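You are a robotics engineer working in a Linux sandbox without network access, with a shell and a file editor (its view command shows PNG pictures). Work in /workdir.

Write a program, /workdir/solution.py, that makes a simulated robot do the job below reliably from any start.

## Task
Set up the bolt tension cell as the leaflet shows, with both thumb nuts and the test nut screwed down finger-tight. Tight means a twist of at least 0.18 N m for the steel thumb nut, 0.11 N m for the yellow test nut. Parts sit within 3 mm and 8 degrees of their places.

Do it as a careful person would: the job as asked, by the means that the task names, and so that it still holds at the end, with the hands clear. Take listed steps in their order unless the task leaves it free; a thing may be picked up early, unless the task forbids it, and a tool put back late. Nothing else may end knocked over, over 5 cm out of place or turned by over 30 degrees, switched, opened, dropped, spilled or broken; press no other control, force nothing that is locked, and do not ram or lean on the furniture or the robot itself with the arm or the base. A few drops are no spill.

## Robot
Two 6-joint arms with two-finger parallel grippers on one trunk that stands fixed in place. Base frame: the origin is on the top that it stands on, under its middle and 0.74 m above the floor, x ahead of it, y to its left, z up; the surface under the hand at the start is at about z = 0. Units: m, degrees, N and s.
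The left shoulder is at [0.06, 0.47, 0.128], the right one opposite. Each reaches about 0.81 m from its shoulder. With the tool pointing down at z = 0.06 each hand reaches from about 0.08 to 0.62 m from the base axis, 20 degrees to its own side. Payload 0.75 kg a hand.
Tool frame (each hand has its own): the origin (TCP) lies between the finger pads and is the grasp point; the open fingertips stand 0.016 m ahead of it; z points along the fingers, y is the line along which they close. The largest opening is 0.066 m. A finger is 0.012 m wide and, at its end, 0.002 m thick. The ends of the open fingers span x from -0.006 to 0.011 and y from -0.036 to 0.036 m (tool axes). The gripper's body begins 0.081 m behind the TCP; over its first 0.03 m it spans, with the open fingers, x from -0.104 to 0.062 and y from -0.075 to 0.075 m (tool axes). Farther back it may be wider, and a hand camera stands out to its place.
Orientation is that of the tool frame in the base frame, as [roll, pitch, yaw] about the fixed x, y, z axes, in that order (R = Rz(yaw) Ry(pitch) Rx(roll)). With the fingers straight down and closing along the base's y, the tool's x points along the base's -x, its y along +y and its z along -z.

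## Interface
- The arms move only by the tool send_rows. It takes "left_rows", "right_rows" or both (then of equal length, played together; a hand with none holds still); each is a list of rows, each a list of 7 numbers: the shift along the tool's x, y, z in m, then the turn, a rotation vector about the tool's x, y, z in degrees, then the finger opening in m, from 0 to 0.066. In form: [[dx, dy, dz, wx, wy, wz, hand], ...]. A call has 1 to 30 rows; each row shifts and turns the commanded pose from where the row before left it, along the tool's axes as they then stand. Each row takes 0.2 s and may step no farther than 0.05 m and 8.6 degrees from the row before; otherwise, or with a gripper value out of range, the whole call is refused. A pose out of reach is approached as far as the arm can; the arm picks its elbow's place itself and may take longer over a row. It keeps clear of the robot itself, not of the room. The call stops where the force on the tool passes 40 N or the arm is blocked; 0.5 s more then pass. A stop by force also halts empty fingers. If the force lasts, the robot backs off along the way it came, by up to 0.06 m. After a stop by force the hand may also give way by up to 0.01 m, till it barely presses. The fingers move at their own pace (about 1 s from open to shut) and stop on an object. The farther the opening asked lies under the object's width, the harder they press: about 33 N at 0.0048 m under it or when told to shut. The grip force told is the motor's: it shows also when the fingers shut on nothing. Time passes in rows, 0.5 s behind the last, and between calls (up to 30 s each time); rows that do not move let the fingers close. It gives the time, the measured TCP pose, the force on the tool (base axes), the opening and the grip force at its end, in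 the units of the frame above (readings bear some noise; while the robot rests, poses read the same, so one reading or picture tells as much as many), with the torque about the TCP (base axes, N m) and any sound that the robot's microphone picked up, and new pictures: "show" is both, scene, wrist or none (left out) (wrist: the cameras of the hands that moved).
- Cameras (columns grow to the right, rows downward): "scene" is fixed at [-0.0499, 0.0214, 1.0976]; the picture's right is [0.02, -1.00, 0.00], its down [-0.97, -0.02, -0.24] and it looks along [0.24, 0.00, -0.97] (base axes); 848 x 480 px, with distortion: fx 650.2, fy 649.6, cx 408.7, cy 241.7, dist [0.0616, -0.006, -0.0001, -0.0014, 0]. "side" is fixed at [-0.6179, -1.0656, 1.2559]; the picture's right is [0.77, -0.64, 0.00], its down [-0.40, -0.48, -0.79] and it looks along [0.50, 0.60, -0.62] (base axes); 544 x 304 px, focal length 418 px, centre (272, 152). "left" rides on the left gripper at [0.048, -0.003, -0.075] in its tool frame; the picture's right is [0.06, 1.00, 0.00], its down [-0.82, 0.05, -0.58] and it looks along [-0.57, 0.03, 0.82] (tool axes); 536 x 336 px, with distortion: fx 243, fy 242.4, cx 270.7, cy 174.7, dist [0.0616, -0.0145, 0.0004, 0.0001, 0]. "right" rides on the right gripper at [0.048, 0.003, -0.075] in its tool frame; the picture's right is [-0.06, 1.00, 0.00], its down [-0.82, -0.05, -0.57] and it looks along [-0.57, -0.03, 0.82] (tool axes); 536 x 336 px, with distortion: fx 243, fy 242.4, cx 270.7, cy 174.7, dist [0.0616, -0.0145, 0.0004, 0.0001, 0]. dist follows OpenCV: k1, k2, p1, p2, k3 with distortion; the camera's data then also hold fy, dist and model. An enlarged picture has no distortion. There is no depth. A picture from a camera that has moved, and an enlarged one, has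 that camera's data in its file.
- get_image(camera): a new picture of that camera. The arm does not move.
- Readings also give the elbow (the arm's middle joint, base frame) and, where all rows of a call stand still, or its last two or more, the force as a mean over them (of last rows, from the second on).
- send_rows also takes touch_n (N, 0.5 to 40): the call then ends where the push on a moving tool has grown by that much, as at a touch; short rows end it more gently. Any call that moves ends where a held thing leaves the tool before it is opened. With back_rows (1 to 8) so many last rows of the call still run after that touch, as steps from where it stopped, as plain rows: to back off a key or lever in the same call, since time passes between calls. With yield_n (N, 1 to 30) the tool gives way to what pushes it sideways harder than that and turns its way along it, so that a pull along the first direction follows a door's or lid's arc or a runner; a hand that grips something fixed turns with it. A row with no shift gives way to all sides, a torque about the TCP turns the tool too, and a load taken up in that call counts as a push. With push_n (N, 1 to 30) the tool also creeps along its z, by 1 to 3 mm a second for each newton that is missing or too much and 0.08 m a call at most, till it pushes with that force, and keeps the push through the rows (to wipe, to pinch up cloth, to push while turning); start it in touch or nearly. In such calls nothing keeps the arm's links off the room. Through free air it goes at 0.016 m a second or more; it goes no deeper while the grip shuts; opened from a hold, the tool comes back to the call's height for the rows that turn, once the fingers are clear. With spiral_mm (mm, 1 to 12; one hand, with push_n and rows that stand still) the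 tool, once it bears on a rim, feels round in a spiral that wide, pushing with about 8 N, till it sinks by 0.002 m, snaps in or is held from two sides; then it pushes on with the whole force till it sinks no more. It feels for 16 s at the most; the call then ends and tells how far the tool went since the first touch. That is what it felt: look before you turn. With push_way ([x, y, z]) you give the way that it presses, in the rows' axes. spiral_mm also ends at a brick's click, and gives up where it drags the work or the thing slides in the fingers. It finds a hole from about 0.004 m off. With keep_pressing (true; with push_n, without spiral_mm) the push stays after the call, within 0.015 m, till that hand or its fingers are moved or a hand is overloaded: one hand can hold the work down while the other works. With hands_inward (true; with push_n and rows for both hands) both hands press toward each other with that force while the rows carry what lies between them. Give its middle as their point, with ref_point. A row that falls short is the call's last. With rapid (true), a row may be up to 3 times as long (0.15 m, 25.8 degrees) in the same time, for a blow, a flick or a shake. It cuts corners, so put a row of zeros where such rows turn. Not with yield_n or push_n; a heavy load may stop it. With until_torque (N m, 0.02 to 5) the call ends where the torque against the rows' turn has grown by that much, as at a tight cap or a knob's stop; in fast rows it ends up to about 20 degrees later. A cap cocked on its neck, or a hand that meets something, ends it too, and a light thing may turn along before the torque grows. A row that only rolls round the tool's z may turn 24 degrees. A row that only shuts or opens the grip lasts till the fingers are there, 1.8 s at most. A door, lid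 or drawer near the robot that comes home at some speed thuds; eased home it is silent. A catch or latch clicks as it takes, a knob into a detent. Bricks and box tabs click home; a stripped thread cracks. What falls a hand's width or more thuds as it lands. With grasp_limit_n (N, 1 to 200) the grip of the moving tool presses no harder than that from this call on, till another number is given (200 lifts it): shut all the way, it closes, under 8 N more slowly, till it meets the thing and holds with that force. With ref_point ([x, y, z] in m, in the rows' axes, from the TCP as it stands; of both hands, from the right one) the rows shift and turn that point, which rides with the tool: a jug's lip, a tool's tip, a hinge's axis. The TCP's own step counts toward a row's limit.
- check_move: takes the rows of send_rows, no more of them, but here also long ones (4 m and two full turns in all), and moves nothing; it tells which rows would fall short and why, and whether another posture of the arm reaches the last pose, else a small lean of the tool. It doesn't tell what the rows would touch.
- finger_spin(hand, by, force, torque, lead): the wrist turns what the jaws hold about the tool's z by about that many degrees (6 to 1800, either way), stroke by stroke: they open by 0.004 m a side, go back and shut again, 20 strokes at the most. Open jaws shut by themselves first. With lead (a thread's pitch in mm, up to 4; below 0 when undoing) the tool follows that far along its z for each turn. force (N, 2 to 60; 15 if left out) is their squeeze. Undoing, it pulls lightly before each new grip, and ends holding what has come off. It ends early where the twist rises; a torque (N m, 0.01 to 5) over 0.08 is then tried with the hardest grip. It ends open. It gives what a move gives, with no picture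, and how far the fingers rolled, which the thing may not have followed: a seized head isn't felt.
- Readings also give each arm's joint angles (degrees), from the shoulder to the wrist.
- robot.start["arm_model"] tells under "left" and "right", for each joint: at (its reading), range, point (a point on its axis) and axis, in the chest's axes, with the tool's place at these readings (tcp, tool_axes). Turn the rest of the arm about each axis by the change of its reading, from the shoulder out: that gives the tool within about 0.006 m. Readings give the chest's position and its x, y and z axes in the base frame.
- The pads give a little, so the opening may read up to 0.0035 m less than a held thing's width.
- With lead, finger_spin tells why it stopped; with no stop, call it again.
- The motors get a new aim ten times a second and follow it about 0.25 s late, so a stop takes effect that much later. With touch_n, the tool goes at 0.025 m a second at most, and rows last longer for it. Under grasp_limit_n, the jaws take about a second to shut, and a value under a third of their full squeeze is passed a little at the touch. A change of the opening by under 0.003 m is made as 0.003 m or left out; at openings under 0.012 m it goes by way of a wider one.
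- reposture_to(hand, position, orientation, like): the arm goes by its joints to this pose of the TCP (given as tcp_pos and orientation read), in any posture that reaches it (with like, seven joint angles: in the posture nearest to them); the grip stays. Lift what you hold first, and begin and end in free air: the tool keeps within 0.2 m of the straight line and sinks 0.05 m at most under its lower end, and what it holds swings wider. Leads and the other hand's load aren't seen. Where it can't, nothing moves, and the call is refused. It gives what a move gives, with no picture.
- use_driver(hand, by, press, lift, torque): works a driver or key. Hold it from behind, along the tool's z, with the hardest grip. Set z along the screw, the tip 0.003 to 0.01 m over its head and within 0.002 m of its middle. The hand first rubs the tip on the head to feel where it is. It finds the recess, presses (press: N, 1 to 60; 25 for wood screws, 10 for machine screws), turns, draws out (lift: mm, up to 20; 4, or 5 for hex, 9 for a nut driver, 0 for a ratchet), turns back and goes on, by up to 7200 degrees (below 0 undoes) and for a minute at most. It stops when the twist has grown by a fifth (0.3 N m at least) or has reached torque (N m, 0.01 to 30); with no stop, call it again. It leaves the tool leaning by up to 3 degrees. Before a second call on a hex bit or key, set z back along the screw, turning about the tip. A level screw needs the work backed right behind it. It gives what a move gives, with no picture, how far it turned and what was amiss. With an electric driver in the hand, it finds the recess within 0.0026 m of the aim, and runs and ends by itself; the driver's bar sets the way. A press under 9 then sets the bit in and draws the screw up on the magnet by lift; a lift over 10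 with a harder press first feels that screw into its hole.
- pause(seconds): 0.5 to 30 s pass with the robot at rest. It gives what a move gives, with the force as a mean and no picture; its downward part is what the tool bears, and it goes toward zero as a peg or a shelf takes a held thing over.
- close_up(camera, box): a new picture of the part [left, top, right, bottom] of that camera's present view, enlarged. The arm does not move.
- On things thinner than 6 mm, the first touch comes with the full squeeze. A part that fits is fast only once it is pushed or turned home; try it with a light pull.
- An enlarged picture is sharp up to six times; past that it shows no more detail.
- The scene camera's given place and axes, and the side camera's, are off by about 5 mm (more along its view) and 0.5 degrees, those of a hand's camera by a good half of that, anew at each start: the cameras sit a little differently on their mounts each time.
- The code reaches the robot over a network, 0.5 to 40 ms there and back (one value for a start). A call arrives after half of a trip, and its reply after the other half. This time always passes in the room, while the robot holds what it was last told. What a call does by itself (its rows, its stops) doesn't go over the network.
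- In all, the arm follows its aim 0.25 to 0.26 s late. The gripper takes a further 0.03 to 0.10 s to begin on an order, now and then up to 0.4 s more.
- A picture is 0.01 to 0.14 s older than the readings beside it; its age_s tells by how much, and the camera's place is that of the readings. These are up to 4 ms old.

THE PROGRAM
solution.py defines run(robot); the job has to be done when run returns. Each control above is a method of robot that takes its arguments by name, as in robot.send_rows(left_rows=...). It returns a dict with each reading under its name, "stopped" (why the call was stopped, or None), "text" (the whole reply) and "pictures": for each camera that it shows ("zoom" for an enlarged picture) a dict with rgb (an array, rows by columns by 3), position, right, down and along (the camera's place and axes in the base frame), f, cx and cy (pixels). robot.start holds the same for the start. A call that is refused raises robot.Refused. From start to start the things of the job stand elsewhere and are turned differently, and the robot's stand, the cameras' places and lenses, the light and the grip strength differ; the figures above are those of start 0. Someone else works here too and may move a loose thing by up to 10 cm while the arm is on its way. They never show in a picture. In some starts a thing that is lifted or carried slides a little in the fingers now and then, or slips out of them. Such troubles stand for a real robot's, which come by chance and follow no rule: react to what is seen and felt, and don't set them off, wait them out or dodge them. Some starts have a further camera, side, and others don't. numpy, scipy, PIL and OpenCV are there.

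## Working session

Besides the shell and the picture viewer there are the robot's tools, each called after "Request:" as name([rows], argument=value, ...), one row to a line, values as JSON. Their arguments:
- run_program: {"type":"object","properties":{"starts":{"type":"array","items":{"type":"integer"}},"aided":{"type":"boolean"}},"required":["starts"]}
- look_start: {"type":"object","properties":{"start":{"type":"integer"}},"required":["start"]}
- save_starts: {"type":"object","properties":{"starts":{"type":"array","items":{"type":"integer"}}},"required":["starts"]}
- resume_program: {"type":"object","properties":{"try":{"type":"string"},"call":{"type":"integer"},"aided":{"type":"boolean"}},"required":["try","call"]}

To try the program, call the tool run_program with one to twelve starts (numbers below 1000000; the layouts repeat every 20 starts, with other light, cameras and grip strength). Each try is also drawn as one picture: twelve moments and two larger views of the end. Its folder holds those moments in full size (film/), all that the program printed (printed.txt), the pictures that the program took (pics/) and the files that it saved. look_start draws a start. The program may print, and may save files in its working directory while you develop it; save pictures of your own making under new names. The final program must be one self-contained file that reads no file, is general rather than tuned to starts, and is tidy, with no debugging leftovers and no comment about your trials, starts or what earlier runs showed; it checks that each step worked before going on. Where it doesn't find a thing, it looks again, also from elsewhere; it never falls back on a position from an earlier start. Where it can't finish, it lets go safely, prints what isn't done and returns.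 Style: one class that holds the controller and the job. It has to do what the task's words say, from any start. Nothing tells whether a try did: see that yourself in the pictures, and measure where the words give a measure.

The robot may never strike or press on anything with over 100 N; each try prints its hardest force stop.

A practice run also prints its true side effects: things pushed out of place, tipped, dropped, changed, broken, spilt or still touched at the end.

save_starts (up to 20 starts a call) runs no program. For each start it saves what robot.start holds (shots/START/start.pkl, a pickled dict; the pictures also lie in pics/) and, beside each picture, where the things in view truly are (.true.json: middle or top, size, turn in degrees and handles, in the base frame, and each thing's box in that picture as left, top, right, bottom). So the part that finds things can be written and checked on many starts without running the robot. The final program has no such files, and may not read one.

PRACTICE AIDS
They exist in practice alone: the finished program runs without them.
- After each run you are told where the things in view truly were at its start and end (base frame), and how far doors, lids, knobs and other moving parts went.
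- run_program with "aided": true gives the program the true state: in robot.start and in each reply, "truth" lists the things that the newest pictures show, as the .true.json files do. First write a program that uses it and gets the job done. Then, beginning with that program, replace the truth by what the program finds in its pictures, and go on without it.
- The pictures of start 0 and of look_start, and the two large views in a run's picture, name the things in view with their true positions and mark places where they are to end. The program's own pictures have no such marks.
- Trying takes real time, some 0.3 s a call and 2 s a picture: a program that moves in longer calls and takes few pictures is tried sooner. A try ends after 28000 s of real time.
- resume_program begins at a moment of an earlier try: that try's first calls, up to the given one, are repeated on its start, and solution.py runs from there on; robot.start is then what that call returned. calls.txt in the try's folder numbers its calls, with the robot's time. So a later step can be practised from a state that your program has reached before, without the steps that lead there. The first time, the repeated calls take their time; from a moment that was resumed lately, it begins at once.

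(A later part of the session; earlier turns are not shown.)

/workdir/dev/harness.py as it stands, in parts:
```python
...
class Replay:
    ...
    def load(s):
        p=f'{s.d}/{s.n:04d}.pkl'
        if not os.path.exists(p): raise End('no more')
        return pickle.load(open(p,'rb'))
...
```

```bash
cd /workdir && cat src/job.py
```

```text
from core import *
from shapes import *
from robot_model import *


class Trouble(Exception):
    """A step did not go as planned."""


class TensionCellJob:
    """Drives both arms, keeps track of the parts and builds the cell."""

    def __init__(self, robot):
        self.robot = robot
        self.arms = {side: Record(side=side, opening=WIDEST, lag=JOINT_LAG.copy(), mount=None, held=None, grip=None,
                                  errors=np.zeros(len(ERROR_SIZES)), doubt=np.diag(ERROR_SIZES ** 2),
                                  seen_at=None, parked=False) for side in SHOULDERS}
        self.note(robot.start)
        for side, arm in self.arms.items():
            arm.command = arm.reading
            arm.given_mount = inverse(arm.reading) @ make_view(robot.start['pictures'][side]).T
        self.board = self.base = None
        self.furniture = []
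        self.parts = []

    def say(self, *words):
        pass

    # -------------------------------------------------------------- moving

    def note(self, reply):
        for side, arm in self.arms.items():
            R = Rotation.from_euler('xyz', reply[side + '_orientation'], degrees=True).as_matrix()
            arm.reading = frame(R, 1000 * np.array(reply[side + '_tcp_pos']))
            arm.q = joints_for(side, arm.reading)
            arm.width = 1000 * reply[side + '_grip_width']
        return reply

    def true_pose(self, arm, reading=None):
        """Where the tool really is, by what the hand camera has taught about this arm."""
        reading = arm.reading if reading is None else reading
        return nudge(error_terms(arm.side, joints_for(arm.side, reading)) @ arm.errors, reading[:3, 3]) @ reading

    def reading_for(self, arm, pose):
        reading = pose
        for _ in range(4):
            reading = nudge(difference(pose, self.true_pose(arm, reading)), reading[:3, 3]) @ reading
        return reading

    def send(self, arm, commands, **options):
        """Plays commanded poses as rows, rounded as the robot rounds them; raises if it stopped them."""
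        rows = []
        for goal in commands:
            start, step = arm.command, difference(goal, arm.command)
            n = int(max(np.linalg.norm(step[:3]) / 45, np.linalg.norm(step[3:]) / (8 * DEG))) + 1
            for k in range(n):
                row = inverse(arm.command) @ blend(start, goal, (k + 1) / n)
                move, twist = np.round(row[:3, 3], 1), np.round(turn_vector(row[:3, :3]) / DEG, 2)
                rows.append([*(move / 1000).tolist(), *twist.tolist(), arm.opening / 1000])
                arm.command = arm.command @ frame(turn(twist * DEG), move)
        for first in range(0, len(rows), 30):
            reply = self.note(self.robot.send_rows(**{arm.side + '_rows': rows[first:first + 30]}, **options))
            if reply['stopped'] or 'commanded pose is now' in reply['text']:
                arm.command = arm.reading
                raise Trouble(f"the {arm.side} arm stopped: {reply['stopped']}")

    def anchor(self, arm):
        """Sets the command outright to one that holds the arm where it is."""
        arm.command = self.lead(arm, arm.q, 0)
        angles = Rotation.from_matrix(arm.command[:3, :3]).as_euler('xyz', degrees=True)
        self.note(self.robot.reposture_to(hand=arm.side, position=(arm.command[:3, 3] / 1000).tolist(),
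                                          orientation=angles.tolist()))

    def lead(self, arm, q, way):
        """The command that brings the joints to q when they turn this way (-1, 1, or 0 to hold)."""
        return chain(arm.side, q + arm.lag.mean(0) + way * (arm.lag[1] - arm.lag[0]) / 2)[0]

    def learn_lag(self, arm, q, way):
        short = np.clip(q - arm.q, -0.7 * DEG, 0.7 * DEG) * (np.abs(way) > 0.9)
        arm.lag += short * np.where([way < 0, way > 0], 0.35, 0.2)
        arm.lag[1] = np.maximum(arm.lag[1], arm.lag[0] + 0.6 * (JOINT_LAG[1] - JOINT_LAG[0]))

    def follow(self, arm, goals, speed):
        """Goes through true poses in straight lines at about `speed` mm a row."""
        start, q, commands = arm.reading, arm.q, []
        for goal in goals:
            end = self.reading_for(arm, goal)
            q0, q1 = q, joints_for(arm.side, end)
            if joint_room(q1) < -4:
                raise Trouble(f"a pose is out of the {arm.side} arm's reach")
            n = int(max(np.linalg.norm(difference(end, start)[:3]), 4 * np.abs(q1 - q0).max() / DEG) / speed) + 1
            shares = np.arange(1, n + 1) / n
            for share in shares if n < 3 else np.r_[0.3 / n, shares[:-1], 1 - 0.4 / n, 1 - 0.1 / n, 1]:
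                between = chain(arm.side, q0 + share * (q1 - q0))[0]
                between[:3, 3] = start[:3, 3] + share * (end - start)[:3, 3]
                last, q = q, joints_for(arm.side, between)
                way = np.where(np.abs(q1 - q0) > 0.12 * DEG, np.sign(q - last), 0)
                commands.append(self.lead(arm, q, way))
            start = end
        self.send(arm, commands + commands[-1:])
        return q, way

    def creep(self, arm, goal, spot, within, tries=10, yaw_lever=20):
        """Brings a spot of the tool's frame to its goal. Any joint that turns scatters a little,
        so each correction uses only those that are worth it. Returns the weighted miss in mm."""
        weights = np.array([1, 1, 0.25, 25, 25, yaw_lever])
        for attempt in range(tries + 1):
            now = self.true_pose(arm) @ frame(p=spot)
            miss = difference(goal @ frame(p=spot), now) * weights
            self.say('   creep', miss / weights * [1, 1, 1, 57.3, 57.3, 57.3], round(np.linalg.norm(miss), 2))
            if np.linalg.norm(miss) < within or attempt == tries:
                break
            _, points, axes = chain(arm.side, arm.q)
            J = np.array([np.r_[np.cross(a, now[:3, 3] - p), a] * weights for p, a in zip(points, axes)]).T
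            scatter = (J ** 2).sum(0) * JOINT_SCATTER ** 2
            steps = [np.linalg.lstsq(J * used, miss, rcond=1e-6)[0] * used for used in JOINT_CHOICES]
            step = min(steps, key=lambda s: ((J @ s - miss) ** 2).sum() + scatter @ (s != 0))
            q, way = arm.q + step, np.sign(step)
            n = 2 + int(np.linalg.norm(miss / weights) / 2)
            self.send(arm, [self.lead(arm, q - step * k / n, way) for k in range(n - 1, -1, -1)])
            self.learn_lag(arm, q, way)
        return np.linalg.norm(miss)

    def swung(self, arm, pose, height):
        """The pose that a turn of the shoulder alone makes of this one, so much higher."""
        _, points, axes = chain(arm.side, joints_for(arm.side, pose))
        angle = height / np.cross(axes[1], pose[:3, 3] - points[1])[2]
        return nudge(np.r_[0, 0, 0, axes[1] * angle], points[1]) @ pose

    def dip(self, arm, depth):
        """Lowers the tool by the shoulder alone, which keeps its aim best."""
        step = np.eye(6)[1] * (joints_for(arm.side, self.swung(arm, arm.reading, -depth)) - arm.q)
        n = 2 + int(depth / 1.2)
        self.send(arm, [self.lead(arm, arm.q + step * k / n, np.sign(step)) for k in range(n + 1)])

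    def set_fingers(self, arm, opening, **options):
        arm.opening = float(np.clip(opening, 0, WIDEST))
        self.send(arm, [arm.command] * 2, **options)

    def obstacles(self, *skip):
        return [b for b in self.furniture + self.parts if b.T is not None and all(b is not s for s in skip)]

    def clearance(self, points, *skip):
        return min(gap(b, points).min() for b in self.obstacles(*skip))

    def travel(self, arm, goal, speed=22):
        """Rises as far as the things on the way demand, crosses over and sinks to the goal."""
        for other in self.arms.values():
            if other is not arm and not other.parked:
                self.park(other)
        arm.parked = False
        self.cross(arm, goal, speed)

    def cross(self, arm, goal, speed):
        start = self.true_pose(arm)
        points = hand_points(max(arm.width, arm.opening))
        if arm.held:
            points = np.vstack([points, apply(arm.grip, arm.held.kind.hull)])
        q0, q1 = joints_for(arm.side, [start, goal])
        leg = []
        for share in np.linspace(0, 1, 3 + int(max(np.linalg.norm(difference(goal, start)[:3]) / 15, np.abs(q1 - q0).max() / DEG / 10))):
            pose = chain(arm.side, q0 + share * (q1 - q0))[0]
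            pose[:3, 3] = start[:3, 3] + share * (goal - start)[:3, 3]
            leg.append(apply(pose, points) - pose[2, 3] * Z)
        leg = np.vstack(leg)
        level = max(start[2, 3], goal[2, 3])
        while level < 260 and self.clearance(leg + level * Z, arm.held) < 9:
            level += 10
        corners = [raised(T, level - T[2, 3]) for T in (start, goal) if level > T[2, 3] + 2]
        self.follow(arm, corners + [goal], speed)

    def park(self, arm):
        side = np.sign(SHOULDERS[arm.side][1])
        self.cross(arm, shift(250, side * 680, 230) @ spin(Z, side * 45) @ DOWN, 28)
        arm.parked = True

    # -------------------------------------------------------------- looking with a hand

    def hand_view(self, arm, focus=None, across=70):
        """A picture of the hand camera, whole or enlarged around a point, placed by the arm's model."""
        size = np.array(self.robot.start['pictures'][arm.side]['rgb'].shape[1::-1], float)
        box = np.r_[0, 0, size]
        if focus is not None:
            whole = Record(**{**vars(make_view(self.robot.start['pictures'][arm.side])), 'T': self.true_pose(arm) @ arm.mount})
            half = size / 2 * np.clip(across * whole.f / np.linalg.norm(focus - whole.T[:3, 3]) / size[1], 0.2, 1)
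            middle = np.clip(project(whole, focus), half, size - half)
            box = np.r_[middle - half, middle + half]
        view = make_view(self.robot.close_up(camera=arm.side, box=box.tolist())['pictures']['zoom'])
        if arm.mount is not None:
            view.T = arm.mount
            shadow = np.zeros(view.rgb.shape[:2], np.uint8)
            for outline in both_fingers(FINGER_SHADOW, max(arm.width - 1.5, 0)):
                cv2.fillPoly(shadow, [np.clip(project(view, outline), -3e4, 3e4).astype(np.int32)], 1)
            reach = int(2 + view.f / 150)
            view.shadow = cv2.dilate(shadow, np.ones((2 * reach + 1,) * 2))
            view.between = arm.width / 2 - 0.5
            view.hand = inverse(arm.mount)
            view.T = self.true_pose(arm) @ arm.mount
        return view

    def find_mount(self, arm):
        """Measures the camera's place on the hand from the fingers' outlines at three openings."""
        shots = []
        for opening in (WIDEST, 40, 18):
            self.set_fingers(arm, opening)
            view = self.hand_view(arm)
            view.T = arm.given_mount
            edges = [e for f in both_fingers(FINGER, arm.width) for e in zip(f, f[1:])]
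            view.only = body_of(shape({'lines': edges}), np.eye(4))
            shots.append(view)
        camera = body_of(None, arm.given_mount, spread(3, 3, 3, 0.3, 0.3, 0.3))
        fit(shots, [v.only for v in shots], camera, (10, 8, 5, 3, 2, 1.2, 0.8))
        arm.mount = camera.T
        self.say('mount', difference(camera.T, arm.given_mount) * [1, 1, 1, 57.3, 57.3, 57.3], agreement(shots, [v.only for v in shots]))
        self.set_fingers(arm, WIDEST)

    def look(self, arm, subject=None, focus=None, across=70):
        """Takes pictures, and from them the pose of what the hand holds, of the hand and of the subject."""
        views = [self.hand_view(arm)] + ([] if focus is None else [self.hand_view(arm, focus, across)])
        if arm.held:
            self.fit_held(arm, views)
        self.fit_hand(arm, views, subject)
        return views

    def fit_hand(self, arm, views, subject):
        moved = 90 if arm.seen_at is None else np.linalg.norm(arm.q - arm.seen_at) / DEG
        keep = np.r_[np.ones(len(ERROR_SIZES) - 6), [0.95 * np.exp(-moved / 25)] * 6]
        arm.errors = arm.errors * keep
        arm.doubt = arm.doubt * np.outer(keep, keep) + np.diag((1 - keep ** 2) * ERROR_SIZES ** 2)
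        arm.seen_at = arm.q
        terms = error_terms(arm.side, arm.q)
        doubt = terms @ arm.doubt @ terms.T
        guess = self.true_pose(arm)
        carried = [body_of(arm.held.shape, guess @ arm.grip)] if arm.held else []
        trials = []
        for start in self.hand_starts(arm, views[0], guess, doubt, carried):
            hand = body_of(None, start, np.linalg.cholesky(doubt), guess)
            bodies = [body_of(b.shape, b.T, b.free, b.prior) for b in self.landmarks(arm)]
            for view in views:
                view.T = start @ arm.mount
            fit(views[:1], bodies, hand, (6, 4, 2.5), carried, 5)
            trials.append((agreement(views[:1], bodies, carried)[0], len(trials), hand, bodies))
        _, _, hand, bodies = max(trials)
        for view in views:
            view.T = hand.T @ arm.mount
        carried = [body_of(arm.held.shape, hand.T @ arm.grip)] if arm.held else []
        fit(views, bodies, hand, (3, 1.8, 1.1, 0.8), carried)
        score, count = agreement(views, bodies, carried)
        self.say('  look', arm.side, round(score, 2), count, difference(hand.T, guess) * [1, 1, 1, 57.3, 57.3, 57.3], np.sqrt(np.diag(hand.covariance)) * [1, 1, 1, 57.3, 57.3, 57.3])
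        if score > 0.3:
            gain = arm.doubt @ terms.T @ np.linalg.inv(doubt)
            arm.errors = arm.errors + gain @ difference(hand.T, guess)
            arm.doubt = arm.doubt - 0.95 * gain @ (doubt - hand.covariance) @ gain.T
            for known, fitted in zip(self.landmarks(arm), bodies):
                if known is subject:
                    known.T = fitted.T
        for view in views:
            view.T = self.true_pose(arm) @ arm.mount
        if arm.held:
            arm.held.T = self.true_pose(arm) @ arm.grip

    def landmarks(self, arm):
        return [self.board, self.base] + [p for p in self.parts if p.T is not None and p is not arm.held]

    def hand_starts(self, arm, view, guess, doubt, carried):
        """Poses to start the fit from; a pose that is much in doubt is first searched for in the picture."""
        sizes = np.sqrt(np.diag(doubt))
        reach = 2.5 * view.f * (np.linalg.norm(sizes[:2]) / (guess[2, 3] + 60) + np.linalg.norm(sizes[3:5]))
        starts = [guess]
        for roll in (-4, 0, 4) if sizes[5] > DEG else (0,) if reach > 8 else ():
            view.T = guess @ arm.mount @ spin(Z, roll)
            bodies = self.landmarks(arm)
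            edges = [visible_edges(view, b, bodies + carried, 4) for b in bodies]
            pixels, normals = np.vstack([e.pixels for e in edges]), np.vstack([e.normals for e in edges])
            if len(pixels) > 20:
                for _, (u, v) in best_shifts(view, pixels, normals, min(reach, 45), 2.0, 2):
                    starts.append(view.T @ frame(turn(np.array([v, -u, 0]) / view.f)) @ inverse(arm.mount))
        return starts

    def fit_held(self, arm, views):
        tool = self.true_pose(arm)
        part = body_of(arm.held.shape, tool @ arm.grip, spread(1.5, 0.5, 1.0, 1.0, 3, 2, tool))
        fit(views[:1], [part], None, (4, 2.5))
        fit(views, [part], None, (3, 1.8, 1.1, 0.8))
        grip = inverse(tool) @ part.T
        self.say('  held', np.round(agreement(views, [part]), 2), difference(grip, arm.grip) * [1, 1, 1, 57.3, 57.3, 57.3], np.sqrt(np.diag(part.covariance)) * [1, 1, 1, 57.3, 57.3, 57.3])
        arm.grip = grip

    def calibrate(self, arm):
        """Learns the arm's errors from views of the board in different postures."""
        side = np.sign(SHOULDERS[arm.side][1])
        y = self.base.T[1, 3]
        for k, (x, out, z, yaw, pitch) in enumerate(((300, 110, 170, 0, 0), (300, 110, 170, -60, 0), (300, 230, 150, 50, 0),
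                                                    (370, 290, 130, -40, -20), (230, 280, 130, -90, 15), (300, 90, 150, -60, -20))):
            self.travel(arm, shift(x, side * max(side * y + out, 60), z) @ spin(Z, side * yaw) @ spin(Y, pitch) @ DOWN)
            if k == 0:
                self.find_mount(arm)
            self.look(arm)

    # -------------------------------------------------------------- planning

    def grasps(self, part, pitches, at_middle=False):
        """Tool poses in the part's frame, each with the width it closes on and a cost."""
        k = part.kind
        height = 0 if at_middle else k.height / 2 - k.depth + 4.5
        return [Record(T=shift(z=height) @ spin(Z, yaw) @ spin(Y, pitch) @ DOWN @ shift(x=-1.5 * (len(pitches) > 1), z=-11),
                       width=width, cost=(pitch / 18) ** 2) for yaw, width in k.grips for pitch in pitches]

    def plan(self, part, goals, grasps, lift):
        """The best arm, grasp and goal such that the hand gets to both ends and `lift` above them."""
        options = []
        for arm in self.arms.values():
            picks = np.array([part.T @ g.T for g in grasps])
            places = np.array([[goal @ g.T for goal in goals] for g in grasps])
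            cost_pick, cost_place = self.strain(arm, picks, 45), self.strain(arm, places, lift)
            swing = np.abs(joints_for(arm.side, places)[..., 5] - joints_for(arm.side, picks)[:, None, 5])
            costs = (cost_pick + [g.cost for g in grasps])[:, None] + cost_place + 0.05 * swing
            options += [(costs[i, j], arm, grasps[i], goals[j]) for i, j in zip(*np.nonzero(np.isfinite(costs)))]
        best, known = None, {}

        def crowding(pose, width):
            key = (*np.round(pose[:3].ravel(), 1), width)
            if key not in known:
                points = apply(pose, hand_points(min(width + 12, WIDEST)))
                known[key] = (np.inf if self.clearance(points, part) < 0.5
                              else 0.3 * max(6 - self.clearance(points + 6 * Z, part), 0) ** 2)
            return known[key]

        for cost, arm, grasp, goal in sorted(options, key=lambda o: o[0]):
            if best and cost >= best.cost:
                break
            cost += crowding(part.T @ grasp.T, grasp.width)
            if cost < (best.cost if best else np.inf):
                cost += crowding(goal @ grasp.T, grasp.width)
            if cost < (best.cost if best else np.inf):
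                best = Record(cost=cost, arm=arm, grasp=grasp, goal=goal)
        return best

    def strain(self, arm, poses, lift):
        """A cost that grows as poses, and those above them, near the arm's limits."""
        q = joints_for(arm.side, np.array([poses, raised(poses, lift)]))
        room = joint_room(q).min(0)
        return np.where(room > 7, (np.maximum(28 - room, 0) / 12) ** 2 + 0.1 * q[0, ..., 5] ** 2, np.inf)

    # -------------------------------------------------------------- picking and placing

    def pick(self, arm, part, grasp):
        top = apply(part.T, part.kind.hull)[:, 2].max()
        above = top - apply(part.T @ grasp.T, [3, 0, 16])[2]
        arm.opening = min(grasp.width + 24, WIDEST)
        self.travel(arm, raised(part.T @ grasp.T, above + 35))
        self.look(arm, part, part.T[:3, 3], 80)
        arm.opening = min(grasp.width + 12, WIDEST)
        self.settle(arm, raised(part.T @ grasp.T, above + 5), 1.5, 3, 8)
        for _ in range(2):
            self.look(arm, part, part.T[:3, 3], 55)
            self.settle(arm, part.T @ grasp.T, 0.6, 4)
        views = self.look(arm, part, part.T[:3, 3], 55)
        self.say(' grasp miss', difference(inverse(part.T) @ self.true_pose(arm), grasp.T) * [1, 1, 1, 57.3, 57.3, 57.3], agreement(views, [part], self.landmarks(arm)))
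        self.set_fingers(arm, 0)
        self.say(' width', arm.width, grasp.width)
        arm.held, arm.grip = part, inverse(self.true_pose(arm)) @ part.T
        self.follow(arm, [raised(self.true_pose(arm), 25)], 5)
        self.look(arm, None, (self.true_pose(arm) @ arm.grip)[:3, 3], 55)

    def insert(self, arm, part, entry, seat, guide=None):
        """Lines the held part up over `entry()`, where it first meets its seat, and lowers it to `seat()`."""
        def tool(T):
            return T @ inverse(arm.grip)

        def mouth():
            return apply(entry(), [0, 0, -part.kind.height / 2])

        self.travel(arm, tool(raised(entry(), 28)))
        self.look(arm, guide, mouth() + 15 * Z, 80)
        for _ in range(4):
            self.settle(arm, tool(raised(entry(), 3.5)), 0.45)
            self.look(arm, guide, mouth() + 4 * Z, 60)
            miss = difference(raised(entry(), 3.5), part.T)
            self.say(' entry miss', miss * [1, 1, 1, 57.3, 57.3, 57.3])
            if np.linalg.norm(miss * [1, 1, 0.2, 20, 20, 15]) < 0.7:
                break
        self.follow(arm, [tool(raised(entry(), -3))], 1.5)
        self.say(' entered', difference(tool(raised(entry(), -3)), self.true_pose(arm)) * [1, 1, 1, 57.3, 57.3, 57.3])
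        self.follow(arm, [tool(raised(seat(), -1.5))], 2.5)
        self.say(' seated', difference(tool(seat()), self.true_pose(arm)) * [1, 1, 1, 57.3, 57.3, 57.3])
        self.look(arm, guide, mouth(), 60)

    def release(self, arm, part):
        part.T = self.true_pose(arm) @ arm.grip
        self.set_fingers(arm, arm.width + 12)
        arm.held = None
        self.follow(arm, [raised(self.true_pose(arm), 40)], 5)
        self.set_fingers(arm, WIDEST)
        part.prior, part.free = part.T, spread(1, 1, 1.5, 1.5, 1.5, 3)
        views = self.look(arm, part, part.T[:3, 3], 70)
        self.say(' released', part.name, difference(inverse(self.base.T) @ part.T, np.eye(4)) * [1, 1, 1, 57.3, 57.3, 57.3], agreement(views, [part], self.landmarks(arm)))
        part.prior, part.free = part.T, spread(0.5, 0.5, 0.3, 0.5, 0.5, 1)
```

```bash
cd /workdir && cat dev/harness.py dev/exp1.py dev/exp3.py dev/dims.py dev/dv.py dev/show.py py; cat solution.py; ls runs
```

```text
import sys,pickle,os,time,traceback,glob
from dv import *
import job
from job import *
K=np.array([1,1,1,57.3,57.3,57.3])
class Logger:
    """robot proxy that stores each reply"""
    def __init__(s,robot):
        s.r=robot; s.start=robot.start; s.Refused=robot.Refused; s.n=0; os.makedirs('log',exist_ok=True); s.truth={}
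        pickle.dump(('start',{},robot.start),open('log/0000.pkl','wb')); s.last=robot.start
    def __getattr__(s,name):
        def call(**k):
            r=getattr(s.r,name)(**k); s.n+=1; s.last=r
            pickle.dump((name,k,r),open(f'log/{s.n:04d}.pkl','wb'))
            return r
        return call
class End(BaseException): pass
class Replay:
    class Refused(Exception): pass
    def __init__(s,run,stop=10**9):
        s.d=f'/workdir/runs/{run}/log'; s.n=0; s.start=s.load()[2]; s.stop=stop; s.last=s.start
    def load(s):
        p=f'{s.d}/{s.n:04d}.pkl'
        if not os.path.exists(p): raise End('no more')
        return pickle.load(open(p,'rb'))
    def __getattr__(s,name):
        def call(**k):
            s.n+=1
            if s.n>s.stop: raise End('stop')
            nm,kk,r=s.load()
            if nm!=name: raise End(f'diverged at {s.n}: {name} vs {nm}')
            s.last=r; return r
        return call
class Dev(TensionCellJob):
    dump=True
    def say(s,*w): print(f'[{s.robot.n}]',*w,flush=True,file=sys.stdout if isinstance(s.robot,Replay) else open('say.txt','a'))
    def seed(s):
        bs=true_bodies(s.robot.start['truth'])
        for b in bs:
            if b.name=='board': s.board=b
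            elif b.name=='base': s.base=b
            else:
                b.kind=KINDS[b.name]; b.free=spread(1.5,1.5,.2,.3,.3,2); s.parts.append(b)
        s.furniture=[s.board,s.base,body_of(TABLE,np.eye(4)),body_of(LEAFLET,s.board.T@LEAFLET_ON_BOARD)]
    def look(s,arm,subject=None,focus=None,across=70):
        vs=super().look(arm,subject,focus,across)
        if s.dump:
            rec=dict(side=arm.side,tool=s.true_pose(arm),mount=arm.mount,reading=arm.reading,held=arm.held and arm.held.name,grip=arm.grip,subject=subject and subject.name,
                     parts=[(p.name,p.T,p is arm.held) for p in s.parts],base=s.base.T,board=s.board.T,views=[{k:v for k,v in vars(v).items() if k!='cache'} for v in vs])
            pickle.dump(rec,open(f'log/look_{s.robot.n:04d}.pkl','wb'))
        return vs
    def checkpoint(s,tag):
        st={k:v for k,v in vars(s).items() if k!='robot'}
        pickle.dump(st,open(f'log/state_{s.robot.n:04d}.pkl','wb')); s.say('== checkpoint',tag,'t',s.robot.last.get('time'),'cpu %.0f'%time.process_time())
    def restore(s,path):
        vars(s).update(pickle.load(open(path,'rb')))
        for p in s.parts: p.kind=KINDS[p.name]; p.shape=p.kind.shape
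        s.base.shape=BASE; s.board.shape=BOARD
        s.note(s.robot.start)
def looks(run):
    for f in sorted(glob.glob(f'/workdir/runs/{run}/log/look_*.pkl')): yield int(f[-8:-4]),f
def load_look(f):
    r=pickle.load(open(f,'rb')); vs=[Record(**v,cache={}) for v in r['views']]
    bs=[]
    for n,T,h in [('board',r['board'],False),('base',r['base'],False)]+r['parts']:
        if T is None: continue
        b=body_of(SHAPES[n],T); b.name=n; b.held=h; bs.append(b)
    return r,vs,bs
from harness import *
def main(robot):
    j=Dev(robot); j.seed()
    for a in j.arms.values(): j.calibrate(a)
    P=lambda n,k=0: sorted([p for p in j.parts if p.name==n],key=lambda p:-p.T[1,3])[k]
    holder,bolt,ring,plate,bush,washer,nut=[P(n) for n in('holder','bolt','ring','plate','bush','washer','test nut')]
    sl=[P('sleeve',0),P('sleeve',1)]; tn=[P('thumb nut',0),P('thumb nut',1)]
    Bs=j.base.T
    def onbolt(z): 
        T=bolt.T; p=T[:3,3]+T[:3,2]*(z-T[2,3])/T[2,2]; return frame(Bs[:3,:3],p)
    btop=lambda: apply(bolt.T,[0,0,33.75])[2]
    steps=[(holder,lambda:Bs@shift(z=32+12),lambda:Bs@shift(z=20+12),None),
           (bolt,lambda:holder.T@shift(z=12+33.75),lambda:holder.T@shift(z=6+33.75),holder),
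           (ring,lambda:raised(onbolt(btop()),11),lambda:onbolt(holder.T[2,3]+12+11),bolt),
           (sl[0],lambda:Bs@shift(-55,0,89+18.5),lambda:Bs@shift(-55,0,32+18.5),None),
           (sl[1],lambda:Bs@shift(55,0,89+18.5),lambda:Bs@shift(55,0,32+18.5),None),
           (plate,lambda:Bs@shift(z=89+5),lambda:Bs@shift(z=69+5),None)]
    for part,entry,seat,guide in steps:
        j.checkpoint(part.name)
        turns=[spin(Z,a) for a in range(0,360,part.kind.step)]
        goals=[seat()@t for t in turns]
        pl=j.plan(part,goals,j.grasps(part,(0,-10,-20,10,20)),max(entry()[2,3]-seat()[2,3]+30,50))
        t=inverse(seat())@pl.goal
        j.say('plan',part.name,pl.arm.side,round(pl.cost,2),joints_for(pl.arm.side,part.T@pl.grasp.T)/DEG,joints_for(pl.arm.side,pl.goal@pl.grasp.T)/DEG,pl.grasp.cost)
        j.pick(pl.arm,part,pl.grasp)
        j.insert(pl.arm,part,lambda:entry()@t,lambda:seat()@t,guide)
        j.release(pl.arm,part)
    j.checkpoint('end')
from harness import *
def main(robot):
    j=Dev(robot); j.seed(); rng=np.random.default_rng(0)
    for a in j.arms.values(): j.anchor(a)
    for a in j.arms.values(): j.calibrate(a)
    Bs=j.base.T; Bd=j.board.T
    spots=[(p,p.T[:3,3]) for p in j.parts]+[(None,apply(Bs,v)) for v in([0,0,34],[-55,0,70],[55,0,70],[-75,-40,30],[75,40,30],[-150,50,18],[-230,-40,20])]
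    for part,c in sorted(spots,key=lambda s:-s[1][1]):
        arm=j.arms['left' if c[1]>0 else 'right']; done=0
        for yaw,pitch in((0,0),(-70,-25),(70,-25),(20,-45),(-100,15),(110,-40),(-40,-50)):
            for d in(35,50,70,90):
                T=frame(p=c)@spin(Z,yaw)@spin(Y,pitch)@DOWN@shift(-12,0,-d)
                if joint_room(joints_for(arm.side,T))>5 and j.clearance(apply(T,hand_points(66)))>12: break
            else: continue
            j.travel(arm,T,25); j.say('view',part and part.name,yaw,pitch,d)
            j.look(arm,part,c,110 if part and part.name in('plate','bolt') else 70 if part is None else 55)
            if (yaw,pitch)==(0,0): j.creep(arm,raised(j.true_pose(arm),-2)@shift(*rng.normal(0,1.5,2)),np.array([0,0,25.]),0.35)
from dv import *
def group_keys(body,view):
    eye=apply(inverse(body.T),view.T[:3,3]); keys=[]; s=body.shape
    for a,b in s.lines:
        if abs(a[2]-b[2])<1e-6:
            w=unit(b-a); n=a-w*(a@w); n[2]=0; keys.append((('line',round(float(np.linalg.norm(n)),2),round(float(a[2]),2)),('dir',unit(n))))
        else: keys.append((('post',round(float(np.hypot(*a[:2])),2),0),('rad',np.zeros(3))))
    for at,r,z0,z1 in s.walls:
        if np.linalg.norm(eye[:2]-at)>1.2*r: keys+=[(('wall',r,0),('rad',np.r_[at,0]))]*2
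    for c,r in s.circles: keys.append((('circ',round(float(r),2),round(float(c[2]),2)),('rad',c)))
    return keys
def accumulate(acc,views,bodies,camera=None,others=(),width=0.8,names=None):
    """normal equations for per-edge (dr,dz), poses marginalised"""
    movers=[b for b in [camera]+list(bodies) if b is not None and b.free is not None]
    starts=np.cumsum([0]+[m.free.shape[1] for m in movers]); spans={id(m):slice(a,b) for m,a,b in zip(movers,starts,starts[1:])}
    rows=[];idx=acc.setdefault('idx',{}); N=400; n0=starts[-1]
    H=np.zeros((n0+N,n0+N)); g=np.zeros(n0+N); H[:n0,:n0]=np.eye(n0)
    g[:n0]=np.concatenate([np.linalg.pinv(m.free)@difference(m.prior,m.T) for m in movers])
    for v in views:
      for b in bodies:
        e=visible_edges(v,b,[*bodies,*others])
        if not len(e.pixels): continue
        pl,st=edge_candidates(e,3*width,0.8); bel=st*np.exp(-.5*(pl/width)**2); tot=bel.sum(1); miss=(bel*pl).sum(1)/(tot+1e-9)
        w=tot/(tot+.2)/np.sqrt(1+np.bincount(e.groups)[e.groups]/12)
        P=apply(b.T,e.local); loc=apply(inverse(v.T),P); fl=loc[:,:2]/loc[:,2:]
        sl=np.c_[e.normals,-(e.normals*fl).sum(1)]*v.f/loc[:,2:]@v.T[:3,:3].T
        J=np.zeros((len(P),n0+N))
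        for m,sg in((b,1),(camera,-1)):
            if id(m) in spans: J[:,spans[id(m)]]=sg*np.c_[sl,np.cross(P-m.T[:3,3],sl)]@m.free
        keys=group_keys(b,v); sb=sl@b.T[:3,:3]
        if names is None or b.name in names:
          for gi in np.unique(e.groups):
            k,(kind,c)=keys[gi]; j=idx.setdefault((b.name,)+k,2*len(idx))+n0; s=e.groups==gi
            o=np.tile(c,(s.sum(),1)) if kind=='dir' else unit((e.local[s]-c)*[1,1,0])
            J[s,j]=(sb[s]*o).sum(1); J[s,j+1]=sb[s,2]
            t=acc.setdefault('stat',{}).setdefault((b.name,)+k,[0,0]); t[0]+=(tot[s]/(tot[s]+.2)).sum(); t[1]+=s.sum()
        H+=J.T@(J*w[:,None]); g+=J.T@(w*miss)
    K=H[n0:,:n0]@np.linalg.inv(H[:n0,:n0])
    acc['H']=acc.get('H',0)+H[n0:,n0:]-K@H[:n0,n0:]; acc['g']=acc.get('g',0)+g[n0:]-K@g[:n0]
def report(acc,fixed=(),prior=1.0):
    H=acc['H']+np.eye(400)/prior**2
    for k,j in acc['idx'].items():
        for f in fixed:
            if k==f[:-1]: H[j+f[-1],j+f[-1]]+=1e9
    x=np.linalg.solve(H,acc['g']); s=np.sqrt(np.diag(np.linalg.inv(H)))
    for k,j in sorted(acc['idx'].items()):
        t=acc['stat'][k]
        if t[1]>30: print('%-34s r %7.2f (%.2f)  z %7.2f (%.2f)  seen %.2f n %d'%(k,k[2]+x[j],s[j],k[3]+x[j+1],s[j+1],t[0]/t[1],t[1]))
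from core import *
from shapes import *
from robot_model import *
import basic as B, pickle
SHAPES={**{k:v.shape for k,v in KINDS.items()},'board':BOARD,'base':BASE}
from basic import mont
np.set_printoptions(precision=2,suppress=True,linewidth=200)
NAMES={'bolt head holder':'holder','yellow test bolt':'bolt','load cell ring':'ring','cell spacer sleeve':'sleeve','bearing plate':'plate','brass bolt bush':'bush','hardened washer':'washer','steel thumb nut':'thumb nut','yellow test nut':'test nut','tension cell base':'base','tension cell work board':'board'}
def true_bodies(tr):
    out=[]
    for t in tr:
        if t['name'] not in NAMES: continue
        n=NAMES[t['name']]; p=np.array(t['centre'])*1000
        if n in('base','board'): p[2]=0
        elif not t['tilt'] and p[2]>14: p[2]={'bolt':45.75,'sleeve':30.5,'thumb nut':19.5,'test nut':17.4}.get(n,p[2])
        b=body_of(SHAPES[n],frame(turn(Z*t['yaw']*DEG),p)); b.name=n; out.append(b)
    return out
def draw(view,bodies,others=(),k=1,crop=None,col=(0,255,0),spacing=3):
    im=view.rgb; o=np.zeros(2)
    if crop is not None:
        c,r=crop; o=np.rint(np.array(c)-r).astype(int)
        im=cv2.warpAffine(im,np.float32([[1,0,-o[0]],[0,1,-o[1]]]),(int(2*r),int(2*r)))
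    im=cv2.resize(im,None,fx=k,fy=k,interpolation=cv2.INTER_CUBIC)
    for b in bodies:
        e=visible_edges(view,b,[*bodies,*others],spacing)
        for p,s in zip(e.pixels,support(e)):
            q=np.rint((p-o+0.5)*k-0.5).astype(int)
            if 0<=q[0]<im.shape[1] and 0<=q[1]<im.shape[0]: im[q[1],q[0]]=col if s>0.3 else (255,0,0)
    return im
from harness import *
import sys
# show.py run n[,n..] [raw] [cols]
run=sys.argv[1]; ims=[]
for tok in sys.argv[2].split(','):
    n,_,k=tok.partition(':')
    r,vs,bs=load_look(f'runs/{run}/log/look_{int(n):04d}.pkl')
    for v in (vs if not k else [vs[int(k)]]): ims.append(v.rgb if 'raw' in sys.argv else draw(v,bs))
mont(ims,3)
#!/bin/bash
rm -f /workdir/tmp/a.png
cd /workdir; PYTHONPATH=/workdir/dev:/workdir/src:$PYTHONPATH OMP_NUM_THREADS=1 OPENBLAS_NUM_THREADS=1 exec python3 "$@"
import sys,os
os.environ['OMP_NUM_THREADS']='1'
sys.path[:0]=['/workdir/dev','/workdir/src']
def run(robot):
    import harness,exp3
    exp3.main(harness.Logger(robot))
002_start2
003_start2
004_start3
005_start12
005_start17
005_start3
006_start12
006_start17
006_start23
006_start3
007_start3
008_start12
008_start3
009_start14
009_start3
010_start3
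011_start17
011_start3
```

```bash
cd /workdir && cat runs/011_start3/printed.txt | head -80; ls runs/011_start3 runs/011_start3/log | head -50; cat shots/3/pics/000_scene.true.json | python3 -c "
import json,sys
d=json.load(sys.stdin)
for t in (d if isinstance(d,list) else d.get('things',d)):
    print(t)
"
```

```text
[10] mount [-0.32  0.29 -1.43 -0.18 -0.02 -0.19] (0.9450075609812901, 536)
[12]   look left 0.81 526 [ 2.69 -2.66 -4.46  1.91 -1.82 -0.66] [0.25 0.16 0.19 0.05 0.1  0.05]
[14]   look left 0.79 913 [-2.2   1.25  0.43 -0.04 -0.86  0.01] [0.2  0.14 0.15 0.04 0.06 0.04]
[16]   look left 0.83 510 [ 1.   -0.61  0.77 -0.43 -0.27  0.06] [0.36 0.31 0.21 0.09 0.11 0.06]
[18]   look left 0.84 317 [-1.16  0.16 -0.41  0.44 -0.33  0.16] [0.54 0.57 0.53 0.16 0.19 0.13]
[20]   look left 0.88 433 [ 0.43  1.02  0.38  0.68 -0.12  0.12] [0.41 0.57 0.39 0.12 0.14 0.06]
[22]   look left 0.81 850 [-0.95  0.56 -0.53 -0.06  0.07 -0.15] [0.15 0.12 0.18 0.05 0.05 0.05]
[32] mount [-0.49 -0.54  3.36  0.17 -0.13 -0.07] (0.894129247476463, 543)
[34]   look right 0.83 590 [-4.91  6.84  0.47  2.35 -0.83 -2.9 ] [0.27 0.2  0.31 0.08 0.1  0.06]
[36]   look right 0.78 975 [-0.04 -0.56  0.17 -0.16 -0.06 -0.08] [0.23 0.16 0.18 0.04 0.07 0.04]
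[38]   look right 0.86 521 [ 0.36  0.3   0.9   0.53 -0.15  0.13] [0.54 0.39 0.22 0.09 0.14 0.08]
[40]   look right 0.78 457 [-2.48 -2.45  0.66 -0.59 -0.35 -0.15] [0.84 0.84 0.56 0.18 0.26 0.15]
[42]   look right 0.84 454 [ 1.93 -2.25 -0.1  -0.53 -0.12 -0.04] [0.43 0.64 0.4  0.12 0.14 0.07]
[44]   look right 0.73 913 [-0.35  0.55  0.32  0.07  0.26  0.1 ] [0.16 0.13 0.21 0.05 0.06 0.05]
[46] view thumb nut 0 0 35
[48]   look left 0.81 762 [-0.4  -0.24  0.68 -0.19  0.48  0.19] [0.66 0.14 0.2  0.18 0.16 0.06]
[48]    creep [-0.19 -0.2  -2.    0.    0.    0.  ] 0.57
[49]    creep [ 0.15 -0.14 -0.71 -0.09 -0.1   0.01] 0.28
[50] view thumb nut -70 -25 35
[52]   look left 0.71 1726 [ 0.71  0.76 -1.22  0.11  0.03 -0.13] [0.33 0.1  0.14 0.02 0.07 0.05]
[54] view thumb nut 70 -25 50
[56]   look left 0.72 965 [ 0.82 -0.18 -0.87 -0.46 -0.37 -0.27] [0.49 0.24 0.19 0.17 0.11 0.09]
[57] view thumb nut 20 -45 35
[59]   look left 0.73 1177 [ 0.63 -0.26 -0.68  0.1  -0.22  0.03] [0.56 0.15 0.17 0.09 0.09 0.08]
[61] view thumb nut -100 15 50
[63]   look left 0.82 801 [-0.17  0.37  0.1  -0.13 -0.12  0.08] [0.41 0.1  0.14 0.11 0.14 0.03]
[65] view thumb nut 110 -40 70
[67]   look left 0.78 828 [ 0.76 -0.58  0.03  0.07 -0.06  0.01] [0.51 0.28 0.19 0.16 0.1  0.13]
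[68] view bush 0 0 50
[70]   look left 0.83 1132 [ 0.85  0.36 -1.16 -0.13  0.07 -0.  ] [0.41 0.19 0.18 0.17 0.15 0.07]
[70]    creep [-0.96  0.15 -1.99  0.    0.    0.  ] 1.09
[71]    creep [ 0.12 -0.41  2.9  -0.29 -0.71  0.01] 0.91
[72]    creep [-1.07 -0.08 -0.61 -0.09 -0.    0.01] 1.09
[73]    creep [ 0.73 -0.09 -0.79 -0.2  -0.5  -0.01] 0.79
[74]    creep [ 0.84  0.66 -0.67 -0.1  -0.5  -0.01] 1.1
[75]    creep [-0.31  0.36 -0.8  -0.19 -0.19 -0.1 ] 0.53
[76]    creep [-0.96  0.65  0.48 -0.29 -0.09 -0.08] 1.17
[77]    creep [-0.38  0.42  0.49 -0.29 -0.29 -0.09] 0.6
[78]    creep [-0.38  0.42  0.39 -0.29 -0.29 -0.09] 0.6
[79]    creep [-0.48  0.42  0.29 -0.29 -0.29 -0.09] 0.66
[80]    creep [-0.58  0.42  0.19 -0.29 -0.29 -0.09] 0.74
[81] view bush -70 -25 35
[83]   look left 0.77 2004 [-0.04 -0.17 -0.87  0.06 -0.14  0.09] [0.36 0.08 0.14 0.03 0.09 0.06]
[85] view bush 70 -25 35
[87]   look left 0.71 1298 [ 0.56  0.13 -0.19  0.04  0.04 -0.02] [0.37 0.22 0.16 0.16 0.12 0.12]
[88] view bush 20 -45 50
[90]   look left 0.82 1387 [ 0.9   0.54 -0.88  0.03 -0.12 -0.12] [0.46 0.16 0.14 0.07 0.09 0.08]
[92] view bush -100 15 35
[94]   look left 0.84 1489 [ 0.52  0.78 -0.21 -0.05 -0.03  0.04] [0.32 0.11 0.16 0.14 0.14 0.03]
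[96] view bush 110 -40 35
[98]   look left 0.76 1450 [-0.3   0.26 -0.25  0.08  0.03  0.13] [0.32 0.25 0.12 0.15 0.08 0.12]
[100] view bush -40 -50 35
[102]   look left 0.79 2133 [ 1.35 -1.22 -0.31  0.04  0.01  0.07] [0.52 0.11 0.12 0.06 0.08 0.09]
[104] view ring 0 0 50
[106]   look left 0.63 1550 [ 0.93  0.48 -1.93  0.16 -0.15  0.15] [0.35 0.29 0.18 0.15 0.15 0.17]
[106]    creep [ 0.8   0.55 -2.    0.    0.    0.  ] 1.09
[107]    creep [ 1.1  -0.1   1.2  -0.3  -0.31  0.11] 1.17
[108]    creep [-0.81 -0.04  1.05 -0.3   0.19  0.23] 0.87
[109]    creep [-0.56  0.2   0.88 -0.19  0.1  -0.18] 0.64
[110]    creep [ 0.23  0.36  0.49 -0.2  -0.11  0.21] 0.47
[111]    creep [ 0.5  -0.52  0.56 -0.39 -0.1   0.01] 0.76
[112]    creep [-0.11  0.38  0.49 -0.2  -0.01  0.11] 0.43
[113]    creep [-0.12  0.39  0.39 -0.18  0.01 -0.38] 0.44
[114]    creep [ 0.18  0.68  0.29 -0.19  0.01 -0.19] 0.72
[115]    creep [-0.02  0.78  0.19 -0.19  0.   -0.09] 0.79
[116]    creep [-0.48  0.45  0.06 -0.29  0.1   0.02] 0.67
[117] view ring -70 -25 50
[119]   look left 0.66 1847 [ 0.33 -0.16 -1.35 -0.07 -0.61 -0.09] [0.32 0.45 0.17 0.04 0.12 0.05]
[121] view ring 70 -25 50
[123]   look left 0.63 1629 [ 1.26  0.57 -1.41  0.15 -0.03  0.02] [0.31 0.4  0.18 0.13 0.11 0.15]
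[124] view ring 20 -45 35
[126]   look left 0.71 1714 [ 0.72  0.84 -0.34 -0.09  0.05 -0.08] [0.43 0.33 0.13 0.07 0.09 0.15]
[128] view ring -100 15 50
[130]   look left 0.64 1332 [ 0.76 -0.1  -1.29 -0.2  -0.16 -0.2 ] [0.27 0.44 0.19 0.12 0.16 0.09]
[132] view ring 110 -40 50
[134]   look left 0.65 1647 [ 0.67 -0.01 -0.67  0.43  0.16  0.25] [0.24 0.43 0.18 0.13 0.07 0.15]
[136] view ring -40 -50 35
[138]   look left 0.65 1849 [-0.59  1.12  0.18  0.28  0.09  0.15] [0.39 0.16 0.12 0.05 0.09 0.11]
[140] view None 0 0 35
[142]   look left 0.74 251 [ 0.51 -0.35  0.74 -0.22  0.11  0.04] [0.1  0.07 0.4  0.1  0.12 0.11]
runs/011_start3:
calls.txt
film
film.png
log
pics
printed.txt
solution.py

runs/011_start3/log:
0000.pkl
0001.pkl
0002.pkl
0003.pkl
0004.pkl
0005.pkl
0006.pkl
0007.pkl
0008.pkl
0009.pkl
0010.pkl
0011.pkl
0012.pkl
0013.pkl
0014.pkl
0015.pkl
0016.pkl
0017.pkl
0018.pkl
0019.pkl
0020.pkl
0021.pkl
0022.pkl
0023.pkl
0024.pkl
0025.pkl
0026.pkl
0027.pkl
0028.pkl
0029.pkl
0030.pkl
0031.pkl
0032.pkl
0033.pkl
0034.pkl
0035.pkl
0036.pkl
0037.pkl
0038.pkl
0039.pkl
{'name': 'bolt head holder', 'centre': [0.193, -0.027, 0.024], 'size': [0.036, 0.028, 0.024], 'yaw': 88.0, 'tilt': 0, 'foot_top_z': [0.012, 0.036], 'box': [435, 306, 459, 327]}
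{'name': 'yellow test bolt', 'centre': [0.42, 0.163, 0.046], 'size': [0.018, 0.021, 0.068], 'yaw': -161.0, 'tilt': 0, 'foot_top_z': [0.012, 0.08], 'box': [323, 177, 335, 203]}
{'name': 'load cell ring', 'centre': [0.365, 0.286, 0.023], 'size': [0.043, 0.043, 0.022], 'yaw': 18.0, 'tilt': 0, 'foot_top_z': [0.012, 0.034], 'box': [242, 211, 271, 239]}
{'name': 'cell spacer sleeve', 'centre': [0.232, 0.029, 0.031], 'size': [0.018, 0.018, 0.037], 'yaw': -40.0, 'tilt': 0, 'foot_top_z': [0.012, 0.049], 'box': [405, 284, 416, 302]}
{'name': 'cell spacer sleeve', 'centre': [0.224, -0.384, 0.031], 'size': [0.018, 0.018, 0.037], 'yaw': -50.0, 'tilt': 0, 'foot_top_z': [0.012, 0.049], 'box': [657, 282, 677, 300]}
{'name': 'bearing plate', 'centre': [0.365, -0.235, 0.025], 'size': [0.14, 0.04, 0.01], 'yaw': -90.0, 'tilt': 0, 'foot_top_z': [0.02, 0.03], 'box': [520, 205, 606, 230]}
{'name': 'brass bolt bush', 'centre': [0.342, 0.349, 0.024], 'size': [0.022, 0.022, 0.024], 'yaw': 26.0, 'tilt': 0, 'foot_top_z': [0.012, 0.036], 'box': [210, 229, 226, 247]}
{'name': 'hardened washer', 'centre': [0.27, -0.185, 0.023], 'size': [0.027, 0.027, 0.004], 'yaw': -90.0, 'tilt': 0, 'foot_top_z': [0.021, 0.025], 'box': [530, 262, 548, 278]}
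{'name': 'steel thumb nut', 'centre': [0.295, 0.362, 0.02], 'size': [0.026, 0.026, 0.015], 'yaw': 126.0, 'tilt': 0, 'foot_top_z': [0.012, 0.027], 'box': [199, 257, 216, 273]}
{'name': 'steel thumb nut', 'centre': [0.259, -0.327, 0.02], 'size': [0.026, 0.026, 0.015], 'yaw': -42.0, 'tilt': 0, 'foot_top_z': [0.012, 0.027], 'box': [617, 266, 635, 283]}
{'name': 'yellow test nut', 'centre': [0.415, -0.266, 0.017], 'size': [0.018, 0.021, 0.011], 'yaw': -95.0, 'tilt': 0, 'foot_top_z': [0.012, 0.023], 'box': [569, 187, 582, 200]}
{'name': 'tension cell base', 'centre': [0.31, -0.035, 0.05], 'size': [0.16, 0.09, 0.077], 'yaw': -90.0, 'tilt': 0, 'foot_top_z': [0.012, 0.089], 'box': [399, 222, 498, 279]}
{'name': 'tension cell work board', 'centre': [0.31, -0.035, 0.013], 'size': [0.8, 0.26, 0.026], 'yaw': -90.0, 'tilt': 0, 'foot_top_z': [0.0, 0.026], 'box': [200, 181, 700, 336]}
{'name': 'tension cell leaflet', 'centre': [0.545, -0.035, 0.133], 'size': [0.42, 0.193, 0.265], 'yaw': -90.0, 'tilt': 0, 'foot_top_z': [0.0, 0.265], 'box': [308, 8, 585, 186]}
```

View /workdir/start0/pics/000_scene.png

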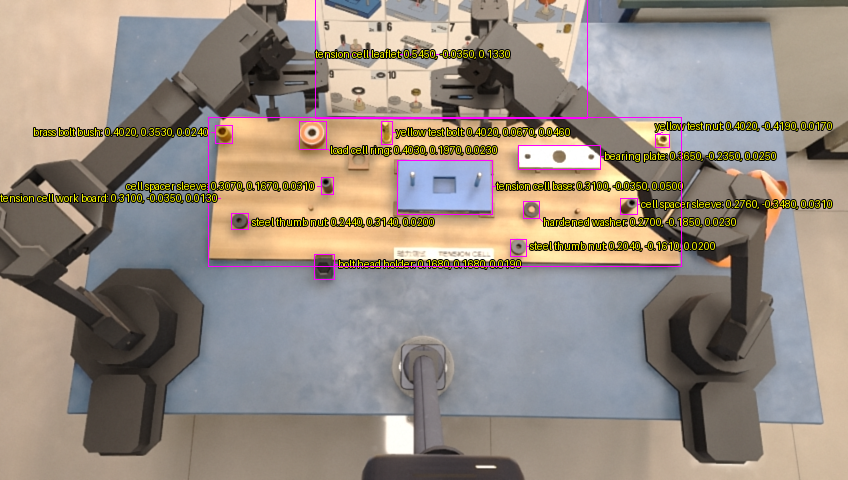

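```bash
cd /workdir && grep -n "view" runs/011_start3/printed.txt | awk '{printf "%s %s%s %s/%s/%s; ", $1,$3,$4,$(NF-2),$(NF-1),$NF} END {print ""}' | sed 's/[0-9]*:\[/[/g' | fold -w 220; ./py dev/show.py 011_start3 59:1,67:1,90:1,102:1,126:1,138:1 raw
```

```text
[46] thumbnut 0/0/35; [50] thumbnut -70/-25/35; [54] thumbnut 70/-25/50; [57] thumbnut 20/-45/35; [61] thumbnut -100/15/50; [65] thumbnut 110/-40/70; [68] bush0 0/0/50; [81] bush-70 -70/-25/35; [85] bush70 70/-25/35; [88
] bush20 20/-45/50; [92] bush-100 -100/15/35; [96] bush110 110/-40/35; [100] bush-40 -40/-50/35; [104] ring0 0/0/50; [117] ring-70 -70/-25/50; [121] ring70 70/-25/50; [124] ring20 20/-45/35; [128] ring-100 -100/15/50; [1
32] ring110 110/-40/50; [136] ring-40 -40/-50/35; [140] None0 0/0/35; [153] None-70 -70/-25/35; [157] None70 70/-25/35; [160] None20 20/-45/35; [164] None-100 -100/15/35; [168] None-40 -40/-50/35; [171] bolt0 0/0/35; [18
4] bolt-70 -70/-25/35; [188] bolt70 70/-25/35; [191] bolt20 20/-45/35; [195] bolt-100 -100/15/35; [198] None0 0/0/35; [205] None-70 -70/-25/50; [209] None70 70/-25/70; [212] None20 20/-45/90; [216] None-100 -100/15/35; [
219] None0 0/0/35; [232] None-70 -70/-25/50; [236] None70 70/-25/90; [239] None20 20/-45/35; [243] None-100 -100/15/90; [247] None-40 -40/-50/70; [250] sleeve0 0/0/35; [263] sleeve-70 -70/-25/35; [266] sleeve70 70/-25/35
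; [269] sleeve20 20/-45/35; [272] sleeve-100 -100/15/35; [275] sleeve-40 -40/-50/35; [278] None0 0/0/35; [291] None-70 -70/-25/35; [294] None70 70/-25/35; [297] None20 20/-45/35; [300] None-100 -100/15/35; [303] None-40 
-40/-50/35; [309] holder0 0/0/35; [322] holder-70 -70/-25/35; [325] holder70 70/-25/35; [328] holder20 20/-45/50; [332] holder110 110/-40/50; [336] holder-40 -40/-50/35; [339] None0 0/0/90; [344] None-70 -70/-25/35; [348
] None70 70/-25/35; [351] None20 20/-45/70; [354] None-100 -100/15/35; [358] None110 110/-40/35; [361] None0 0/0/35; [374] None-70 -70/-25/35; [377] None70 70/-25/35; [380] None20 20/-45/35; [383] None-100 -100/15/35; [3
87] None110 110/-40/35; [391] None-40 -40/-50/35; [394] None0 0/0/35; [407] None70 70/-25/70; [411] None-100 -100/15/35; [415] None110 110/-40/35; [419] None-40 -40/-50/70; [422] washer0 0/0/35; [435] washer-70 -70/-25/3
5; [439] washer70 70/-25/35; [442] washer20 20/-45/35; [446] washer-100 -100/15/35; [450] washer110 110/-40/35; [454] washer-40 -40/-50/35; [457] plate0 0/0/35; [464] plate-70 -70/-25/35; [468] plate70 70/-25/35; [472] p
late20 20/-45/50; [475] plate-100 -100/15/50; [479] plate110 110/-40/35; [483] plate-40 -40/-50/90; [486] testnut 0/0/50; [492] testnut -70/-25/50; [496] testnut 70/-25/50; [500] testnut -100/15/50; [504] testnut 110/-40
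/50; [508] testnut -40/-50/50; [511] thumbnut 0/0/35; [515] thumbnut -70/-25/35; [519] thumbnut 70/-25/35; [523] thumbnut -100/15/35; [527] thumbnut 110/-40/70; [531] thumbnut -40/-50/35; [534] sleeve0 0/0/35; [547] slee
ve-70 -70/-25/35; [551] sleeve70 70/-25/35; [555] sleeve-100 -100/15/35; [559] sleeve110 110/-40/35; [563] sleeve-40 -40/-50/35; 
```

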